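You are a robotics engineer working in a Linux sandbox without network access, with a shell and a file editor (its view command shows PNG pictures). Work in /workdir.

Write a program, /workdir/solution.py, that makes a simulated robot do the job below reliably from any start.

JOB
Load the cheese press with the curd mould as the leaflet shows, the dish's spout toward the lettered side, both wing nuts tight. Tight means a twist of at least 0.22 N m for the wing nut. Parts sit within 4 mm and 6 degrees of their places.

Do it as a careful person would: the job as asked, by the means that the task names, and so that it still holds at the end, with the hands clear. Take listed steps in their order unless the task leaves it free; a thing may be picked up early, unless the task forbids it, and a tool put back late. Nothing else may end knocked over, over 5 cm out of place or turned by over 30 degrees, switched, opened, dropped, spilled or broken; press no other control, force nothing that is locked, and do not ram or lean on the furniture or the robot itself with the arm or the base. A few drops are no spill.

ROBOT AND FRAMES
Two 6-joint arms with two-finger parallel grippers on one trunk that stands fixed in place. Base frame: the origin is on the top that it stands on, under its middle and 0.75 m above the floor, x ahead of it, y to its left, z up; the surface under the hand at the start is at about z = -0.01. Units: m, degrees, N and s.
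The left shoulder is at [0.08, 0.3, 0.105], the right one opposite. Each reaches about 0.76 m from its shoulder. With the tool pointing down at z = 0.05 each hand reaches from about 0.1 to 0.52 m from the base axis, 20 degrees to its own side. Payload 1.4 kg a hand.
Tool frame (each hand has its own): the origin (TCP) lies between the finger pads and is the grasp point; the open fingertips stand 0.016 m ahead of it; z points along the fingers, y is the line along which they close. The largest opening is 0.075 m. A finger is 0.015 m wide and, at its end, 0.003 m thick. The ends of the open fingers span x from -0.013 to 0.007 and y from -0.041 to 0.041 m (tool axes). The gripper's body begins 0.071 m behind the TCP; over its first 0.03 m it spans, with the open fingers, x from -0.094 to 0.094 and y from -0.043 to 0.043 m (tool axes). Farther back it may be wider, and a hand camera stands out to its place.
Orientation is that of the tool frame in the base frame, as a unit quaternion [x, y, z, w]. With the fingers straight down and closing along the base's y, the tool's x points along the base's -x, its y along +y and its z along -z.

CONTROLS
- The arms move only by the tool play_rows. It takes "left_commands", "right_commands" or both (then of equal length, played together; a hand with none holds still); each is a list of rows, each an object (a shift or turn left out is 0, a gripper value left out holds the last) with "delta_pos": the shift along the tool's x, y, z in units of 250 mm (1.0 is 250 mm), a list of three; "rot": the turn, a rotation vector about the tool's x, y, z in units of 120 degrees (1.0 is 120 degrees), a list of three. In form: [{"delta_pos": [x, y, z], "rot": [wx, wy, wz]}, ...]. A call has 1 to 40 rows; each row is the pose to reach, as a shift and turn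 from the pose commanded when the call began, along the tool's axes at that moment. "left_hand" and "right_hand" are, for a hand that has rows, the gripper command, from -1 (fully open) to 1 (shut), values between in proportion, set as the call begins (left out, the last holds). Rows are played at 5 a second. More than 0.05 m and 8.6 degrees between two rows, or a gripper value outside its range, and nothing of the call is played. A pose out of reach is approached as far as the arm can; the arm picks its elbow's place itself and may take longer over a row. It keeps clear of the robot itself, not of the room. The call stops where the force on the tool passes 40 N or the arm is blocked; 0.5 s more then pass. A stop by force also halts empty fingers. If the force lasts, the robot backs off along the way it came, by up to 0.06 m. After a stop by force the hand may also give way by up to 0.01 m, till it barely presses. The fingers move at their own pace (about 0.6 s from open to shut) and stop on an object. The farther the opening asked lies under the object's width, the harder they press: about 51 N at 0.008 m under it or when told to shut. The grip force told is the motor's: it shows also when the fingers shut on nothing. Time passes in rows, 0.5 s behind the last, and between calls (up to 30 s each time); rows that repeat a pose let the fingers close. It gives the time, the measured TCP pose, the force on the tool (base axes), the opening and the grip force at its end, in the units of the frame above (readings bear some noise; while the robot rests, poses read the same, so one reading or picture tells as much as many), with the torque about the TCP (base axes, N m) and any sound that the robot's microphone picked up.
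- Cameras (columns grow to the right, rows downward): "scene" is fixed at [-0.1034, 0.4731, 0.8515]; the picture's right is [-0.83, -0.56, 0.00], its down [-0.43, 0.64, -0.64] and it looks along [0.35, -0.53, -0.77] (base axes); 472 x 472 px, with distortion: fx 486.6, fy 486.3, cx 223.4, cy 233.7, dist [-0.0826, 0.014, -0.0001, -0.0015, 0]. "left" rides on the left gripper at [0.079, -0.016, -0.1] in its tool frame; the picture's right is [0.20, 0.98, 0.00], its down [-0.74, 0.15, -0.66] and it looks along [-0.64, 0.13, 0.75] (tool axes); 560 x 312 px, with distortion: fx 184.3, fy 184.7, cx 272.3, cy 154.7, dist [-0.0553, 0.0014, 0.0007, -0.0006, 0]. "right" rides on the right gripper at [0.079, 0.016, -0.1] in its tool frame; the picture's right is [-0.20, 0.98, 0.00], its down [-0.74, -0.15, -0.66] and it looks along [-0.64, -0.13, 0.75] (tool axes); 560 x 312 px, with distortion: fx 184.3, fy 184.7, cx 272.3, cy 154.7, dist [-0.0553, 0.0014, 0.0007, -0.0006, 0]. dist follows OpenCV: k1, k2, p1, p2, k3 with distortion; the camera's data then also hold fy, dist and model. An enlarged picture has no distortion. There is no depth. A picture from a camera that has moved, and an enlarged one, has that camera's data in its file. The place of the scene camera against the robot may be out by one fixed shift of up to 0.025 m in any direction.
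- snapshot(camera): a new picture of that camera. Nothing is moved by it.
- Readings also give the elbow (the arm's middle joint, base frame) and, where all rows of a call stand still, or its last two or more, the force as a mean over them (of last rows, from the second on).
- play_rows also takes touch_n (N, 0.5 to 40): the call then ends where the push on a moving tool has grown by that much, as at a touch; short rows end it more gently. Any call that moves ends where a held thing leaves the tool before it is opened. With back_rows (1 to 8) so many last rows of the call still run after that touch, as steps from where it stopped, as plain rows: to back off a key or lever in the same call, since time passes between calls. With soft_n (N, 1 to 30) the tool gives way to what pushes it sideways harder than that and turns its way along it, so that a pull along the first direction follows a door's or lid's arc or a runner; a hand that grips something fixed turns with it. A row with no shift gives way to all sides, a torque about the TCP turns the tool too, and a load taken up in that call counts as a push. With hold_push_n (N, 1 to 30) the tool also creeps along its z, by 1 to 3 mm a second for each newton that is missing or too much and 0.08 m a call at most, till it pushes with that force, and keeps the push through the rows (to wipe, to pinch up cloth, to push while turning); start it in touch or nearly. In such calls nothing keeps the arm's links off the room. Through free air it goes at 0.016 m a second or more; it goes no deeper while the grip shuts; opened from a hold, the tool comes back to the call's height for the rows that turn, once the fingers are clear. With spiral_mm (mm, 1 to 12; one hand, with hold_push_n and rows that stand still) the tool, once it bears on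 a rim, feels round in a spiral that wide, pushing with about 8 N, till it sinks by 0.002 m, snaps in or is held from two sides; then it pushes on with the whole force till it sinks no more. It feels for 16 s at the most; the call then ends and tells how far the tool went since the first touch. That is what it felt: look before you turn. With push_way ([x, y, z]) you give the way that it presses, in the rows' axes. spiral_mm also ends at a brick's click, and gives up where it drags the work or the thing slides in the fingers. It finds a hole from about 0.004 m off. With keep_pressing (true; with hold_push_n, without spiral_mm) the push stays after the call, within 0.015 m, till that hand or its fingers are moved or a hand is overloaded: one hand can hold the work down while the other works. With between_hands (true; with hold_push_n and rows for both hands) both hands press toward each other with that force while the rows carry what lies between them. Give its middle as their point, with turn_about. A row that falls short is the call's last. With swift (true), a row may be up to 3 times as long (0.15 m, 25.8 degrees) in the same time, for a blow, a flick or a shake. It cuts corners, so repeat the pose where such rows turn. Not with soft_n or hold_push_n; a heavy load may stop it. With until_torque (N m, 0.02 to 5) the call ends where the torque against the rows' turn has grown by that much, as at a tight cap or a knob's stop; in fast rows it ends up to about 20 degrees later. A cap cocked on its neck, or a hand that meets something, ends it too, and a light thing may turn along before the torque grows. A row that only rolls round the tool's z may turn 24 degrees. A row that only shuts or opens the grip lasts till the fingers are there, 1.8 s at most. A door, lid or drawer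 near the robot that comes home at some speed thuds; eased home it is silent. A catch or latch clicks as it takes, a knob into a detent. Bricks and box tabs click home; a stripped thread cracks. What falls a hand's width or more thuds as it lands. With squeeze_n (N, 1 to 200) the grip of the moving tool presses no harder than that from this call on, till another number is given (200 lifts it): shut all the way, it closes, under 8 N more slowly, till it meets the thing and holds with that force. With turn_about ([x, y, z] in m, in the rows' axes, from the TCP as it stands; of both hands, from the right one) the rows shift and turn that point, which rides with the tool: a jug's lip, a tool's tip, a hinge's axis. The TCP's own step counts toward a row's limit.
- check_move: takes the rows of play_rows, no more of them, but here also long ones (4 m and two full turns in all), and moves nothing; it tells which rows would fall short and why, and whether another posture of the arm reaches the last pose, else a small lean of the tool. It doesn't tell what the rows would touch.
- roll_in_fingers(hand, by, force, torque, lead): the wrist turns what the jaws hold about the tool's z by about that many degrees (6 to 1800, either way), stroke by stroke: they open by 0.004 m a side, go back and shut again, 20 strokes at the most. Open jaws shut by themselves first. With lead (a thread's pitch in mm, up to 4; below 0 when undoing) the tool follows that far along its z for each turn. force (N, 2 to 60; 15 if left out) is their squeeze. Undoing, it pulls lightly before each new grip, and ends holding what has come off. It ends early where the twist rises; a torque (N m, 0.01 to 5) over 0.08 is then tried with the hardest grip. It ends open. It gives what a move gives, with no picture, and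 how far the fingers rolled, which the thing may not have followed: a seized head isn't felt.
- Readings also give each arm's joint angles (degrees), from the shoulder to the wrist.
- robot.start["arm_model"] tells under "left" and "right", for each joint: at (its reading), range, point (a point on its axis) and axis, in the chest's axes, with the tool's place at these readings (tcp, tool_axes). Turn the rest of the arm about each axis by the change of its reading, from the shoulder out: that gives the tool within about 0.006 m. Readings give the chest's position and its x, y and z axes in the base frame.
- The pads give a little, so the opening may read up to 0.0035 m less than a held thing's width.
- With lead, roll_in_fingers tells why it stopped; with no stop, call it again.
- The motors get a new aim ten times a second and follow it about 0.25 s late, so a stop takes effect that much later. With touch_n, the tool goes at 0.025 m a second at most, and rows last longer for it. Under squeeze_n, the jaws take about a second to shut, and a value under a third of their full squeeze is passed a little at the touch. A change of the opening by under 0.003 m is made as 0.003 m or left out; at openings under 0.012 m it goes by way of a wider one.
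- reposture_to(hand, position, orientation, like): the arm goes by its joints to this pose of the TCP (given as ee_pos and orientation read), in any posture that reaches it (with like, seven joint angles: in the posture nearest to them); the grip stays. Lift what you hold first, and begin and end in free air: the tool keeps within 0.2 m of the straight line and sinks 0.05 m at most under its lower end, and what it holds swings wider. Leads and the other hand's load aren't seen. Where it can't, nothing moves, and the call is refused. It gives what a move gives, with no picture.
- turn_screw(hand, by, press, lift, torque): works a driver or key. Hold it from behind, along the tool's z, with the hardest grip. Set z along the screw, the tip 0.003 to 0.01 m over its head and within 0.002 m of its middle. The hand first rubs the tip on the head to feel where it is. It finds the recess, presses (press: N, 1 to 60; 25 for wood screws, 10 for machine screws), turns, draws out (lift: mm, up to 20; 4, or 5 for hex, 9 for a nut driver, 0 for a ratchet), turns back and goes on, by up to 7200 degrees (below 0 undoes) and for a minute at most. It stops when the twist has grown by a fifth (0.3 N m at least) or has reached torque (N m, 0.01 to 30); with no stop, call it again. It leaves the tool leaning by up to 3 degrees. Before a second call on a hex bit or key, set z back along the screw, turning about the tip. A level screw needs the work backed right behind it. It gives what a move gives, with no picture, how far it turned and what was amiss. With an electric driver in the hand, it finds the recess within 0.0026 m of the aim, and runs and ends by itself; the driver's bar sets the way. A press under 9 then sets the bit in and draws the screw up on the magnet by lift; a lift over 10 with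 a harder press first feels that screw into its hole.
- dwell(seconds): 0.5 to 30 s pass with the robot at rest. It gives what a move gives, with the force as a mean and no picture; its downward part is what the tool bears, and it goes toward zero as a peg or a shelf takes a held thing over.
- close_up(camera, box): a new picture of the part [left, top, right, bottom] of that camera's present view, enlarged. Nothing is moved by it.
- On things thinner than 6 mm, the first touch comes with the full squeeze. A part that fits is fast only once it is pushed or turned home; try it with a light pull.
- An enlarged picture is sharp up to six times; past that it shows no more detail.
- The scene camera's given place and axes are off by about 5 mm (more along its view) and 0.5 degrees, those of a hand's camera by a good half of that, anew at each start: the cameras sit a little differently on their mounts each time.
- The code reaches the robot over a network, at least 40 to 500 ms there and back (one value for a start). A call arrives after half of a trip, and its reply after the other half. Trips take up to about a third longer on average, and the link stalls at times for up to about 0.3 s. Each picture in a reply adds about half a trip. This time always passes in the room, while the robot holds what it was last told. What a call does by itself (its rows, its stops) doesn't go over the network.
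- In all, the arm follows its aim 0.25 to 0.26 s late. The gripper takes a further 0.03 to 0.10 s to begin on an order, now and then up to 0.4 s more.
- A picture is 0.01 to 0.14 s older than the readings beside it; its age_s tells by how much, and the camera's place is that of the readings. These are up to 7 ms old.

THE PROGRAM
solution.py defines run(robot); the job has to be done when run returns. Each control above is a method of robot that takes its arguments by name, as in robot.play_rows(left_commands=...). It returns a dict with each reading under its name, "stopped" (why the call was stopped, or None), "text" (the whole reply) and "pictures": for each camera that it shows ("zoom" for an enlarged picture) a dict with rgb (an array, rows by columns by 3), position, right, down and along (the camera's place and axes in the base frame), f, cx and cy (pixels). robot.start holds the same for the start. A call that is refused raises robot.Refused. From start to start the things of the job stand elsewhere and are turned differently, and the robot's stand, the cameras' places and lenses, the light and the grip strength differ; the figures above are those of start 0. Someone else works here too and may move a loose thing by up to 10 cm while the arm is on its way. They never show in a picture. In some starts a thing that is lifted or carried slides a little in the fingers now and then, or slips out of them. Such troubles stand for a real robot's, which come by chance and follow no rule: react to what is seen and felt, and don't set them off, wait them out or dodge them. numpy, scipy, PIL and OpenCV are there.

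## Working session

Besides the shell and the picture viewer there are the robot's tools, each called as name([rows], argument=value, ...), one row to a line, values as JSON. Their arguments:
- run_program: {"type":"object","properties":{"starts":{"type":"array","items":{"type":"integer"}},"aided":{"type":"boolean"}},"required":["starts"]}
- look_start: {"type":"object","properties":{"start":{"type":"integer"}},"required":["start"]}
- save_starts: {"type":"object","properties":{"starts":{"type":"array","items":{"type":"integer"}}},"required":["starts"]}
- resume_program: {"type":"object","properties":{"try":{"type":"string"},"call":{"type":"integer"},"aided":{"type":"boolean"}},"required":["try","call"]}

Start 0 reads:
time: 0.0
left_ee_pos: [0.3964, 0.2938, 0.1134]
left_orientation: [-0.001, 1.0, -0.005, -0.003]
left_contact_force: [-0.6, -0.2, -0.4]
left_wrist_torque: [0.01, 0.03, 0.01]
left_opening: 0.0751
left_grip_force: 0.0
left_joint angles: [0.6, 24.6, 0.0, 77.2, 78.6, 89.3, 0.8]
left_elbow: [0.19, 0.299, 0.3449]
right_ee_pos: [0.3983, -0.2945, 0.1242]
right_orientation: [0.002, 1.0, 0.005, -0.005]
right_contact_force: [-0.8, 0.3, 0.3]
right_wrist_torque: [0.02, -0.02, -0.01]
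right_opening: 0.0751
right_grip_force: 0.1
right_joint angles: [0.5, 25.4, 0.0, 73.7, 81.5, 89.4, 0.7]
right_elbow: [0.1932, -0.2989, 0.343]
chest position: [0.0001, -0.0001, 0.1049]
chest axes: [[1.0, 0.0, 0.0], [0.0, 1.0, 0.0], [0.0, 0.0, 1.0]]
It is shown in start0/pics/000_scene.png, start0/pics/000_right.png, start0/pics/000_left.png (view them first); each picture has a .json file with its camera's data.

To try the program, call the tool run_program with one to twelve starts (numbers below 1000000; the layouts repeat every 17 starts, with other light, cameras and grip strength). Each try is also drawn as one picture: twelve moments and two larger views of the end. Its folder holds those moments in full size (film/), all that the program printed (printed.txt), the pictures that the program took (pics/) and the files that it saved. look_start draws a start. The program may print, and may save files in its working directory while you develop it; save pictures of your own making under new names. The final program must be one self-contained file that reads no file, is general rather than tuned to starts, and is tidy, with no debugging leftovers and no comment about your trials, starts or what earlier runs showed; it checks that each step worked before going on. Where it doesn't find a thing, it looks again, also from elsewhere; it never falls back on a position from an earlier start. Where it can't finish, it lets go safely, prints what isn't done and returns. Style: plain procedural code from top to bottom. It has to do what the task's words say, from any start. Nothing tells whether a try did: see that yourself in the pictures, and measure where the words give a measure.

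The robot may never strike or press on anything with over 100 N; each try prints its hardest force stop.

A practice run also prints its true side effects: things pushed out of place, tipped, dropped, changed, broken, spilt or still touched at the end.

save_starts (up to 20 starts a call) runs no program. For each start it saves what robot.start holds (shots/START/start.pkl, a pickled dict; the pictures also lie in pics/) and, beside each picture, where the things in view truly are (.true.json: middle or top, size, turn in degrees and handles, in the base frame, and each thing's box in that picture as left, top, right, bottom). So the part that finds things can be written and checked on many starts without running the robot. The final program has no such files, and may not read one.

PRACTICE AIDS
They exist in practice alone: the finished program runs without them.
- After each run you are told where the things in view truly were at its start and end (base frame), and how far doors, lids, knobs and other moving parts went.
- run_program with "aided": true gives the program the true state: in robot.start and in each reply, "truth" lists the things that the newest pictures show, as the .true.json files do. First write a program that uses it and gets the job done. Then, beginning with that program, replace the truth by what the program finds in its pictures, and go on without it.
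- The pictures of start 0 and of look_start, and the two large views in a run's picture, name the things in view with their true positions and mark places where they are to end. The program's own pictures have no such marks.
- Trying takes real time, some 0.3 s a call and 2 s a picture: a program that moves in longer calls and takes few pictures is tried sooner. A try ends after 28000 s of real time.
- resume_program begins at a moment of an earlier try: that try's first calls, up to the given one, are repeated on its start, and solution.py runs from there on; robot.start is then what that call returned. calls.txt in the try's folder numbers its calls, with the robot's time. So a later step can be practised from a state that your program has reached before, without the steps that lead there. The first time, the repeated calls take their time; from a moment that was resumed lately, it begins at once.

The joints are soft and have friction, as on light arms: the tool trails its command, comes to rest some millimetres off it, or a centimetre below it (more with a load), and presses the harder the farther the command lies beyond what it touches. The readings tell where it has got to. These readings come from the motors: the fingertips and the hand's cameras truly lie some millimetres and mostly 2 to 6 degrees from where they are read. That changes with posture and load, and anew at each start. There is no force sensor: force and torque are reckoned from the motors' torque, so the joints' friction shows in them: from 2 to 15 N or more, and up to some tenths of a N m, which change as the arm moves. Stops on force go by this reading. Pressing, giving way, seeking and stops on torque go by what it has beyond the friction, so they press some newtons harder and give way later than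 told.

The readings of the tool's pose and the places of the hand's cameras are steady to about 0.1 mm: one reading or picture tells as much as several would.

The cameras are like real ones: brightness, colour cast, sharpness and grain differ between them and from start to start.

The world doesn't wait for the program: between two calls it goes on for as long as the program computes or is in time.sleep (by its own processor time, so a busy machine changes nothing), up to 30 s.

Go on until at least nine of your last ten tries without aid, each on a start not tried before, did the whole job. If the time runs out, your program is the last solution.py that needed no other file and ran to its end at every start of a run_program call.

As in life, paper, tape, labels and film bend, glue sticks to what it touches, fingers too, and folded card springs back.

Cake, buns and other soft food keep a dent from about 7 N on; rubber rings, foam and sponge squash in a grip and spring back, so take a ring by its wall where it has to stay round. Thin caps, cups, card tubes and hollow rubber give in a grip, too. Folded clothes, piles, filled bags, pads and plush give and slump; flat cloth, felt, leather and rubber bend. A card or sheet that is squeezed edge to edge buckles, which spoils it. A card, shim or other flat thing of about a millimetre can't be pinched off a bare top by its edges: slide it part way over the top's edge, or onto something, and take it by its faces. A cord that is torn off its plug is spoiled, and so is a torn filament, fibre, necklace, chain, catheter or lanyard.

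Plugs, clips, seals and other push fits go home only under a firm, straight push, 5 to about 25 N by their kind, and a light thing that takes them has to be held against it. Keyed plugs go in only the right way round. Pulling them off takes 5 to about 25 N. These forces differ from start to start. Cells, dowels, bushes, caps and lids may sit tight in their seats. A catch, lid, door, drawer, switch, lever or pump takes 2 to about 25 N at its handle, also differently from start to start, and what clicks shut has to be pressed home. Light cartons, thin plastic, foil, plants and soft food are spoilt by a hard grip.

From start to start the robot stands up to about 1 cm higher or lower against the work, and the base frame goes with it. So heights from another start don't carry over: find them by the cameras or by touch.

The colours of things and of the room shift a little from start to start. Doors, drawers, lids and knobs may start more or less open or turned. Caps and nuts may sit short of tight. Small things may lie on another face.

```bash
cd /workdir; ls -laR . | head -50; cat start0/pics/*.json; nproc; free -g; python3 -c "import cv2, scipy, numpy; print(cv2.__version__, scipy.__version__, numpy.__version__)"
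```

```text
.:
total 16
drwxr-xr-x  4 agent agent 4096 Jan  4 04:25 .
drwxr-xr-x 22 root  root  4096 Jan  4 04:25 ..
drwxr-xr-x  2 agent agent 4096 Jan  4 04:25 pics
drwxr-xr-x  3 agent agent 4096 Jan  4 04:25 start0

./pics:
total 8
drwxr-xr-x 2 agent agent 4096 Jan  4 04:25 .
drwxr-xr-x 4 agent agent 4096 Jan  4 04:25 ..

./start0:
total 12
drwxr-xr-x 3 agent agent 4096 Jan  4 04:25 .
drwxr-xr-x 4 agent agent 4096 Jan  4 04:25 ..
drwxr-xr-x 2 agent agent 4096 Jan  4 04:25 pics

./start0/pics:
total 848
drwxr-xr-x 2 agent agent   4096 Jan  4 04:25 .
drwxr-xr-x 3 agent agent   4096 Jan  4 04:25 ..
-rw-r--r-- 1 agent agent    277 Jan  1  1970 000_left.json
-rw-r--r-- 1 agent agent 248195 Jan  1  1970 000_left.png
-rw-r--r-- 1 agent agent    279 Jan  1  1970 000_right.json
-rw-r--r-- 1 agent agent 244729 Jan  1  1970 000_right.png
-rw-r--r-- 1 agent agent    279 Jan  1  1970 000_scene.json
-rw-r--r-- 1 agent agent 350696 Jan  1  1970 000_scene.png
{"position": [0.3192, 0.2784, 0.2138], "right": [-0.2052, 0.9786, -0.0092], "down": [0.7438, 0.162, 0.6484], "along": [0.6361, 0.1262, -0.7612], "f": 184.3, "cx": 272.3, "cy": 154.7, "fy": 184.7, "dist": [-0.0553, 0.0014, 0.0007, -0.0006, 0], "model": "radial", "age_s": 0.027}{"position": [0.3209, -0.2782, 0.2255], "right": [0.2061, 0.9785, 0.0088], "down": [0.7452, -0.1628, 0.6467], "along": [0.6342, -0.1267, -0.7627], "f": 184.3, "cx": 272.3, "cy": 154.7, "fy": 184.7, "dist": [-0.0553, 0.0014, 0.0007, -0.0006, 0], "model": "radial", "age_s": 0.028}{"position": [-0.1034, 0.4731, 0.8515], "right": [-0.8316, -0.5554, 0.0], "down": [-0.4283, 0.6413, -0.6366], "along": [0.3536, -0.5294, -0.7712], "f": 486.6, "cx": 223.4, "cy": 233.7, "fy": 486.3, "dist": [-0.0826, 0.014, -0.0001, -0.0015, 0], "model": "radial", "age_s": 0.101}2
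               total        used        free      shared  buff/cache   available
Mem:               3           0           3           0           0           3
Swap:              0           0           0
4.12.0 1.16.1 2.3.5
```

View /workdir/start0/pics/000_scene.png

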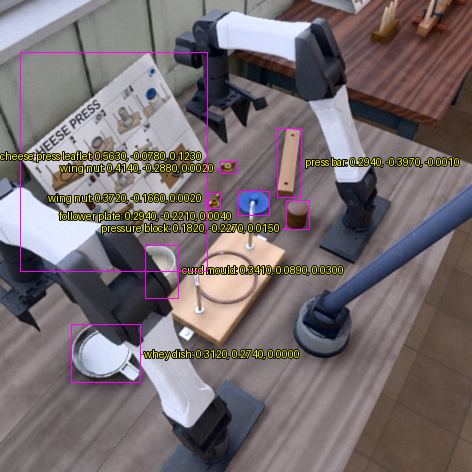

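View /workdir/start0/pics/000_right.png

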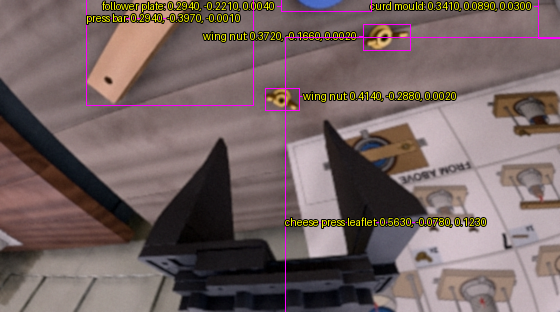

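View /workdir/start0/pics/000_left.png

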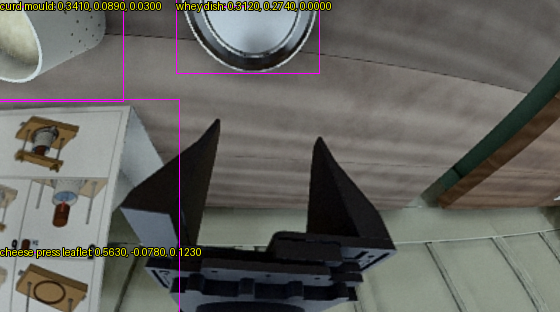

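save_starts(starts=[0,1,2,3,4,5,6,7,8,9,10,11,12,13,14,15,16])

```text
shots/0: start.pkl, pics/000_scene.true.json, pics/000_right.true.json, pics/000_left.true.json
shots/1: start.pkl, pics/000_scene.true.json, pics/000_right.true.json, pics/000_left.true.json
shots/2: start.pkl, pics/000_scene.true.json, pics/000_right.true.json, pics/000_left.true.json
shots/3: start.pkl, pics/000_scene.true.json, pics/000_right.true.json, pics/000_left.true.json
shots/4: start.pkl, pics/000_scene.true.json, pics/000_right.true.json, pics/000_left.true.json
shots/5: start.pkl, pics/000_scene.true.json, pics/000_right.true.json, pics/000_left.true.json
shots/6: start.pkl, pics/000_scene.true.json, pics/000_right.true.json, pics/000_left.true.json
shots/7: start.pkl, pics/000_scene.true.json, pics/000_right.true.json, pics/000_left.true.json
shots/8: start.pkl, pics/000_scene.true.json, pics/000_right.true.json, pics/000_left.true.json
shots/9: start.pkl, pics/000_scene.true.json, pics/000_right.true.json, pics/000_left.true.json
shots/10: start.pkl, pics/000_scene.true.json, pics/000_right.true.json, pics/000_left.true.json
shots/11: start.pkl, pics/000_scene.true.json, pics/000_right.true.json, pics/000_left.true.json
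shots/12: start.pkl, pics/000_scene.true.json, pics/000_right.true.json, pics/000_left.true.json
shots/13: start.pkl, pics/000_scene.true.json, pics/000_right.true.json, pics/000_left.true.json
shots/14: start.pkl, pics/000_scene.true.json, pics/000_right.true.json, pics/000_left.true.json
shots/15: start.pkl, pics/000_scene.true.json, pics/000_right.true.json, pics/000_left.true.json
shots/16: start.pkl, pics/000_scene.true.json, pics/000_right.true.json, pics/000_left.true.json
```

```bash
cd /workdir; cat > solution.py <<'E'
import numpy as np
from PIL import Image
def run(robot):
    print({k:v for k,v in robot.start.items() if k not in('pictures',)})
    for i,b in enumerate([[20,50,210,240],[20,50,120,150],[100,50,200,150],[60,110,160,210],[120,100,220,200],[160,190,300,350],[170,120,320,240],[60,310,150,400],[160,290,220,350],[230,210,290,270]]):
        r=robot.close_up(camera='scene',box=b)
        print(r['text'])
        print({k:v for k,v in r['pictures']['zoom'].items() if k!='rgb'}, r['pictures']['zoom']['rgb'].shape)
E
```

```text
(no output)
```

run_program(starts=[0], aided=true)

```text
start 0: the program ran to its end; ended at 3 s after 10 calls; force stops 0; side effects: none; picture: runs/002_start0/film.png
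truly, at the start (base frame, m): whey dish middle [0.312, 0.274, 0.0], turned -94.0 degrees; curd mould middle [0.341, 0.089, 0.03], turned -20.0 degrees; follower plate middle [0.294, -0.221, 0.004], turned -179.0 degrees; pressure block middle [0.182, -0.227, 0.015], turned 88.0 degrees; press bar middle [0.294, -0.397, -0.001], turned -66.0 degrees; wing nut middle [0.372, -0.166, 0.002], turned 91.0 degrees; wing nut middle [0.414, -0.288, 0.002], turned 56.0 degrees; cheese press leaflet middle [0.563, -0.078, 0.123], turned -85.0 degrees
truly, at the end (base frame, m): whey dish middle [0.312, 0.274, 0.0], turned -94.0 degrees; curd mould middle [0.341, 0.089, 0.03], turned -20.0 degrees; follower plate middle [0.294, -0.221, 0.004], turned -179.0 degrees; pressure block middle [0.182, -0.227, 0.015], turned 88.0 degrees; press bar middle [0.294, -0.397, -0.001], turned -66.0 degrees; wing nut middle [0.372, -0.166, 0.002], turned 91.0 degrees; wing nut middle [0.414, -0.288, 0.002], turned 56.0 degrees; cheese press leaflet middle [0.563, -0.078, 0.123], turned -85.0 degrees
'along': array([ 0.3536, -0.5294, -0.7712]), 'f': 2201.1, 'cx': 941.9, 'cy': 852.5, 'age_s': 0.102} (472, 472, 3)
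4.59 times; it has an f, cx and cy of its own
{'position': array([-0.1034,  0.4731,  0.8515]), 'right': array([-0.8316, -0.5554,  0.    ]), 'down': array([-0.4283,  0.6413, -0.6366]), 'along': array([ 0.3536, -0.5294, -0.7712]), 'f': 2233.2, 'cx': 577.1, 'cy': 857.2, 'age_s': 0.044} (472, 472, 3)
4.63 times; it has an f, cx and cy of its own
{'position': array([-0.1034,  0.4731,  0.8515]), 'right': array([-0.8316, -0.5554,  0.    ]), 'down': array([-0.4283,  0.6413, -0.6366]), 'along': array([ 0.3536, -0.5294, -0.7712]), 'f': 2252.5, 'cx': 765.9, 'cy': 581.1, 'age_s': 0.068} (472, 472, 3)
4.66 times; it has an f, cx and cy of its own
{'position': array([-0.1034,  0.4731,  0.8515]), 'right': array([-0.8316, -0.5554,  0.    ]), 'down': array([-0.4283,  0.6413, -0.6366]), 'along': array([ 0.3536, -0.5294, -0.7712]), 'f': 2266.2, 'cx': 486.5, 'cy': 628.8, 'age_s': 0.082} (472, 472, 3)
2.93 times; it has an f, cx and cy of its own
{'position': array([-0.1034,  0.4731,  0.8515]), 'right': array([-0.8316, -0.5554,  0.    ]), 'down': array([-0.4283,  0.6413, -0.6366]), 'along': array([ 0.3536, -0.5294, -0.7712]), 'f': 1426.0, 'cx': 216.0, 'cy': 128.3, 'age_s': 0.096} (472, 472, 3)
3.12 times; it has an f, cx and cy of its own
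{'position': array([-0.1034,  0.4731,  0.8515]), 'right': array([-0.8316, -0.5554,  0.    ]), 'down': array([-0.4283,  0.6413, -0.6366]), 'along': array([ 0.3536, -0.5294, -0.7712]), 'f': 1520.0, 'cx': 167.4, 'cy': 405.2, 'age_s': 0.044} (472, 472, 3)
5.09 times; it has an f, cx and cy of its own
{'position': array([-0.1034,  0.4731,  0.8515]), 'right': array([-0.8316, -0.5554,  0.    ]), 'down': array([-0.4283,  0.6413, -0.6366]), 'along': array([ 0.3536, -0.5294, -0.7712]), 'f': 2475.2, 'cx': 845.8, 'cy': -390.0, 'age_s': 0.048} (472, 472, 3)
7.78 times; it has an f, cx and cy of its own
{'position': array([-0.1034,  0.4731,  0.8515]), 'right': array([-0.8316, -0.5554,  0.    ]), 'down': array([-0.4283,  0.6413, -0.6366]), 'along': array([ 0.3536, -0.5294, -0.7712]), 'f': 3784.8, 'cx': 496.6, 'cy': -438.5, 'age_s': 0.052} (472, 472, 3)
7.85 times; it has an f, cx and cy of its own
{'position': array([-0.1034,  0.4731,  0.8515]), 'right': array([-0.8316, -0.5554,  0.    ]), 'down': array([-0.4283,  0.6413, -0.6366]), 'along': array([ 0.3536, -0.5294, -0.7712]), 'f': 3818.0, 'cx': -52.0, 'cy': 186.1, 'age_s': 0.066} (472, 472, 3)
```

```bash
cd /workdir; ls -R runs | head -50; head -c 6000 runs/002_start0/printed.txt; echo; cat shots/0/pics/000_scene.true.json
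```

```text
runs:
002_start0

runs/002_start0:
calls.txt
film
film.png
pics
printed.txt
solution.py

runs/002_start0/film:
00_0s.png
01_0s.png
02_0s.png
03_0s.png
04_0s.png
05_0s.png
06_3s.png
07_3s.png
08_3s.png
09_3s.png
10_3s.png
11_3s.png

runs/002_start0/pics:
000_left.json
000_left.png
000_right.json
000_right.png
000_scene.json
000_scene.png
001_zoom.json
001_zoom.png
002_zoom.json
002_zoom.png
003_zoom.json
003_zoom.png
004_zoom.json
004_zoom.png
005_zoom.json
005_zoom.png
006_zoom.json
006_zoom.png
007_zoom.json
007_zoom.png
008_zoom.json
008_zoom.png
009_zoom.json
009_zoom.png
{'stopped': None, 'text': 'time: 0.0\nleft_ee_pos: [0.3964, 0.2938, 0.1134]\nleft_orientation: [-0.001, 1.0, -0.005, -0.003]\nleft_contact_force: [-0.6, -0.2, -0.4]\nleft_wrist_torque: [0.01, 0.03, 0.01]\nleft_opening: 0.0751\nleft_grip_force: 0.0\nleft_joint angles: [0.6, 24.6, 0.0, 77.2, 78.6, 89.3, 0.8]\nleft_elbow: [0.19, 0.299, 0.3449]\nright_ee_pos: [0.3983, -0.2945, 0.1242]\nright_orientation: [0.002, 1.0, 0.005, -0.005]\nright_contact_force: [-0.8, 0.3, 0.3]\nright_wrist_torque: [0.02, -0.02, -0.01]\nright_opening: 0.0751\nright_grip_force: 0.1\nright_joint angles: [0.5, 25.4, 0.0, 73.7, 81.5, 89.4, 0.7]\nright_elbow: [0.1932, -0.2989, 0.343]\nchest position: [0.0001, -0.0001, 0.1049]\nchest axes: [[1.0, 0.0, 0.0], [0.0, 1.0, 0.0], [0.0, 0.0, 1.0]]', 'time': 0.0, 'left_ee_pos': [0.3964, 0.2938, 0.1134], 'left_orientation': [-0.001, 1.0, -0.005, -0.003], 'left_contact_force': [-0.6, -0.2, -0.4], 'left_wrist_torque': [0.01, 0.03, 0.01], 'left_opening': 0.0751, 'left_grip_force': 0.0, 'left_joint angles': [0.6, 24.6, 0.0, 77.2, 78.6, 89.3, 0.8], 'left_elbow': [0.19, 0.299, 0.3449], 'right_ee_pos': [0.3983, -0.2945, 0.1242], 'right_orientation': [0.002, 1.0, 0.005, -0.005], 'right_contact_force':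 [-0.8, 0.3, 0.3], 'right_wrist_torque': [0.02, -0.02, -0.01], 'right_opening': 0.0751, 'right_grip_force': 0.1, 'right_joint angles': [0.5, 25.4, 0.0, 73.7, 81.5, 89.4, 0.7], 'right_elbow': [0.1932, -0.2989, 0.343], 'chest position': [0.0001, -0.0001, 0.1049], 'chest axes': [[1.0, 0.0, 0.0], [0.0, 1.0, 0.0], [0.0, 0.0, 1.0]], 'truth': [{'name': 'whey dish', 'centre': [0.312, 0.274, 0.0], 'size': [0.116, 0.146, 0.02], 'yaw': -94.0, 'tilt': 0, 'foot_top_z': [-0.01, 0.01]}, {'name': 'curd mould', 'centre': [0.341, 0.089, 0.03], 'size': [0.086, 0.086, 0.08], 'yaw': -20.0, 'tilt': 0, 'foot_top_z': [-0.01, 0.07]}, {'name': 'follower plate', 'centre': [0.294, -0.221, 0.004], 'size': [0.076, 0.076, 0.028], 'yaw': -179.0, 'tilt': 0, 'foot_top_z': [-0.01, 0.018]}, {'name': 'pressure block', 'centre': [0.182, -0.227, 0.015], 'size': [0.048, 0.048, 0.05], 'yaw': 88.0, 'tilt': 0, 'foot_top_z': [-0.01, 0.04]}, {'name': 'press bar', 'centre': [0.294, -0.397, -0.001], 'size': [0.24, 0.038, 0.018], 'yaw': -66.0, 'tilt': 0, 'foot_top_z': [-0.01, 0.008]}, {'name': 'wing nut', 'centre': [0.372, -0.166, 0.002], 'size': [0.043, 0.024, 0.023], 'yaw': 91.0, 'tilt': 0, 'foot_top_z': [-0.01, 0.014]}, {'name': 'wing nut', 'centre': [0.414, -0.288, 0.002], 'size': [0.043, 0.024, 0.023], 'yaw': 56.0, 'tilt': 0, 'foot_top_z': [-0.01, 0.014]}, {'name': 'cheese press leaflet', 'centre': [0.563, -0.078, 0.123], 'size': [0.42, 0.193, 0.265], 'yaw': -85.0, 'tilt': 0, 'foot_top_z': [-0.01, 0.256]}], 'arm_model': {'left': {'at': [0.62, 24.63, 0.0, 77.21, 78.59, 89.35, 0.76], 'range': [[-148.0, 173.0], [-88.0, 118.0], [0.0, 0.0], [2.0, 175.0], [-88.0, 88.0], [2.0, 178.0], [-118.0, 118.0]], 'point': [[0.06, 0.3, -0.0409], [0.08, 0.2998, 0.0], [0.08, 0.2998, 0.0], [0.19, 0.2986, 0.24], [0.4421, 0.2959, 0.2485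], [0.4811, 0.2955, 0.1742], [0.4413, 0.2955, 0.1392]], 'axis': [[0.0, 0.0, -1.0], [0.0108, 0.9999, 0.0], [0.0, 0.0, 0.0], [0.0108, 0.9999, 0.0], [0.0108, 0.9999, 0.0], [0.9999, -0.0108, -0.0076], [0.0077, 0.0113, 0.9999]], 'slides': [False, False, False, False, False, False, False], 'tcp': [0.3963, 0.2939, 0.0085], 'tool_axes': [[-1.0, -0.0024, 0.0077], [-0.0025, 0.9999, -0.0113], [-0.0077, -0.0113, -0.9999]]}, 'right': {'at': [0.51, 25.41, 0.0, 73.66, 81.49, 89.37, 0.69], 'range': [[-148.0, 173.0], [-88.0, 118.0], [0.0, 0.0], [2.0, 175.0], [-88.0, 88.0], [2.0, 178.0], [-118.0, 118.0]], 'point': [[0.06, -0.3, -0.0409], [0.08, -0.2998, 0.0], [0.08, -0.2998, 0.0], [0.1933, -0.2988, 0.2385], [0.4447, -0.2965, 0.2591], [0.4834, -0.2962, 0.1847], [0.4436, -0.2962, 0.1498]], 'axis': [[0.0, 0.0, 1.0], [-0.009, 1.0, 0.0], [0.0, 0.0, 0.0], [-0.009, 1.0, 0.0], [-0.009, 1.0, 0.0], [-0.9999, -0.009, 0.0099], [-0.01, 0.011, -0.9999]], 'slides': [False, False, False, False, False, False, False], 'tcp': [0.3983, -0.2946, 0.0193], 'tool_axes': [[-0.9999, 0.0031, 0.01], [0.0032, 0.9999, 0.0109], [-0.01, 0.011, -0.9999]]}}}
2.42 times; it has an f, cx and cy of its own
{'position': array([-0.1034,  0.4731,  0.8515]), 'right': array([-0.8316, -0.5554,  0.    ]), 'down': array([-0.4283,  0.6413, -0.6366]), 'along': array([ 0.3536, -0.5294, -0.7712]), 'f': 1178.8, 'cx': 504.3, 'cy': 456.3, 'age_s': 0.068} (472, 472, 3)
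4.52 times; it has an f, cx and cy of its own
{'position': array([-0.1034,  0.4731,  0.8515]), 'right': array([-0.8316, -0.5554,  0.    ]), 'down': array([-0.4283,  0.6413, -0.6366]), 'along': array([ 0.3536, -0.5294, -0.7712]), 'f': 2201.1, 'cx': 941.9, 'cy': 852.5, 'age_s': 0.102} (472, 472, 3)
4.59 times; it has an f, cx and cy of its own
{'position': array([-0.1034,  0.4731,  0.8515]), 'right': array([-0.8316, -0.5554,  0.    ]), 'down': array([-0.4283,  0.6413, -0.6366]), 'along': array([ 0.3536, -0.5294, -0.7712]), 'f': 2233.2, 'cx': 577.1, 'cy': 857.2, 'age_s': 0.044} (472, 472, 3)
4.63 times; it has an f, cx and cy of its own
{'position': array([-0.1034,  0.4731,  0.8515]), 'right': array([-0.8316, -0.5554,  0.    ]), 'down': array([-0.4283,  0.6413, -0.6366]), 'along': array([ 0.3536, -0.5294, -0.7712]), 'f': 2252.5, 'cx': 765.9, 'cy': 581.1, 'age_s': 0.068} (472, 472, 3)
4.66 times; it has an f, cx and cy of its own
{'position': array([-0.1034,  0.4731,  0.8515]), 'right': array([-0.8316, -0.5554,  0.    ]), 'down': array([-0.4283,  0.6413, -0.6366]), 'along': array([ 0.3536, -0.5294, -0.7712]), 'f': 2266.2, 'cx': 486.5, 'cy': 628.8, 'age_s': 0.082} (472, 472, 3)
2.93 times; it has an f, cx and cy of its own
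{'position': array([-0.1034,  0.4731,  0.8515]), 'right': array([-0.8316, -0.5554,  0.    ]), 'down': array([-0.4283,  0.6413, -0.6366]), 'along': array([ 0.3536, -0.5294, -0.7712]), 'f': 1426.0, 'cx': 216.0, 'cy': 128.3, 'age_s': 0.096} (472, 472, 3)
3.12 times; it has an f, cx and cy of its own
{'position': array([-
{"time_s": 0.0, "things": [{"name": "whey dish", "centre": [0.312, 0.274, 0.0], "size": [0.116, 0.146, 0.02], "yaw": -94.0, "tilt": 0, "foot_top_z": [-0.01, 0.01], "box": [71, 324, 140, 382]}, {"name": "curd mould", "centre": [0.341, 0.089, 0.03], "size": [0.086, 0.086, 0.08], "yaw": -20.0, "tilt": 0, "foot_top_z": [-0.01, 0.07], "box": [145, 245, 178, 298]}, {"name": "follower plate", "centre": [0.294, -0.221, 0.004], "size": [0.076, 0.076, 0.028], "yaw": -179.0, "tilt": 0, "foot_top_z": [-0.01, 0.018], "box": [238, 191, 269, 215]}, {"name": "pressure block", "centre": [0.182, -0.227, 0.015], "size": [0.048, 0.048, 0.05], "yaw": 88.0, "tilt": 0, "foot_top_z": [-0.01, 0.04], "box": [286, 200, 309, 229]}, {"name": "press bar", "centre": [0.294, -0.397, -0.001], "size": [0.24, 0.038, 0.018], "yaw": -66.0, "tilt": 0, "foot_top_z": [-0.01, 0.008], "box": [277, 128, 301, 197]}, {"name": "wing nut", "centre": [0.372, -0.166, 0.002], "size": [0.043, 0.024, 0.023], "yaw": 91.0, "tilt": 0, "foot_top_z": [-0.01, 0.014], "box": [208, 193, 220, 208]}, {"name": "wing nut", "centre": [0.414, -0.288, 0.002], "size": [0.043, 0.024, 0.023], "yaw": 56.0, "tilt": 0, "foot_top_z": [-0.01, 0.014], "box": [220, 161, 236, 173]}, {"name": "cheese press leaflet", "centre": [0.563, -0.078, 0.123], "size": [0.42, 0.193, 0.265], "yaw": -85.0, "tilt": 0, "foot_top_z": [-0.01, 0.256], "box": [20, 52, 207, 271]}]}
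```

```bash
cd /workdir; mkdir -p tools; cat > tools/mont.py <<'E'
import sys
from PIL import Image, ImageDraw
def mont(paths,out,cols=3,scale=1.0,label=True):
    ims=[Image.open(p).convert('RGB') for p in paths]
    if scale!=1: ims=[i.resize((int(i.width*scale),int(i.height*scale)),Image.LANCZOS) for i in ims]
    w=max(i.width for i in ims);h=max(i.height for i in ims)
    rows=(len(ims)+cols-1)//cols
    M=Image.new('RGB',(w*cols,h*rows))
    for k,i in enumerate(ims):
        M.paste(i,((k%cols)*w,(k//cols)*h))
        if label: ImageDraw.Draw(M).text(((k%cols)*w+3,(k//cols)*h+3),'/'.join(paths[k].split('/')[-3:]).replace('pics/',''),fill=(255,255,0))
    M.save(out)
if __name__=='__main__':
    mont(sys.argv[4:],sys.argv[1],int(sys.argv[2]),float(sys.argv[3]))
E
python3 tools/mont.py /tmp/a.png 2 1.5 runs/002_start0/pics/00[2-5]_zoom.png
python3 tools/mont.py /tmp/b.png 3 1 runs/002_start0/pics/00[16-9]_zoom.png runs/002_start0/pics/010_zoom.png
```

```text
(no output)
```

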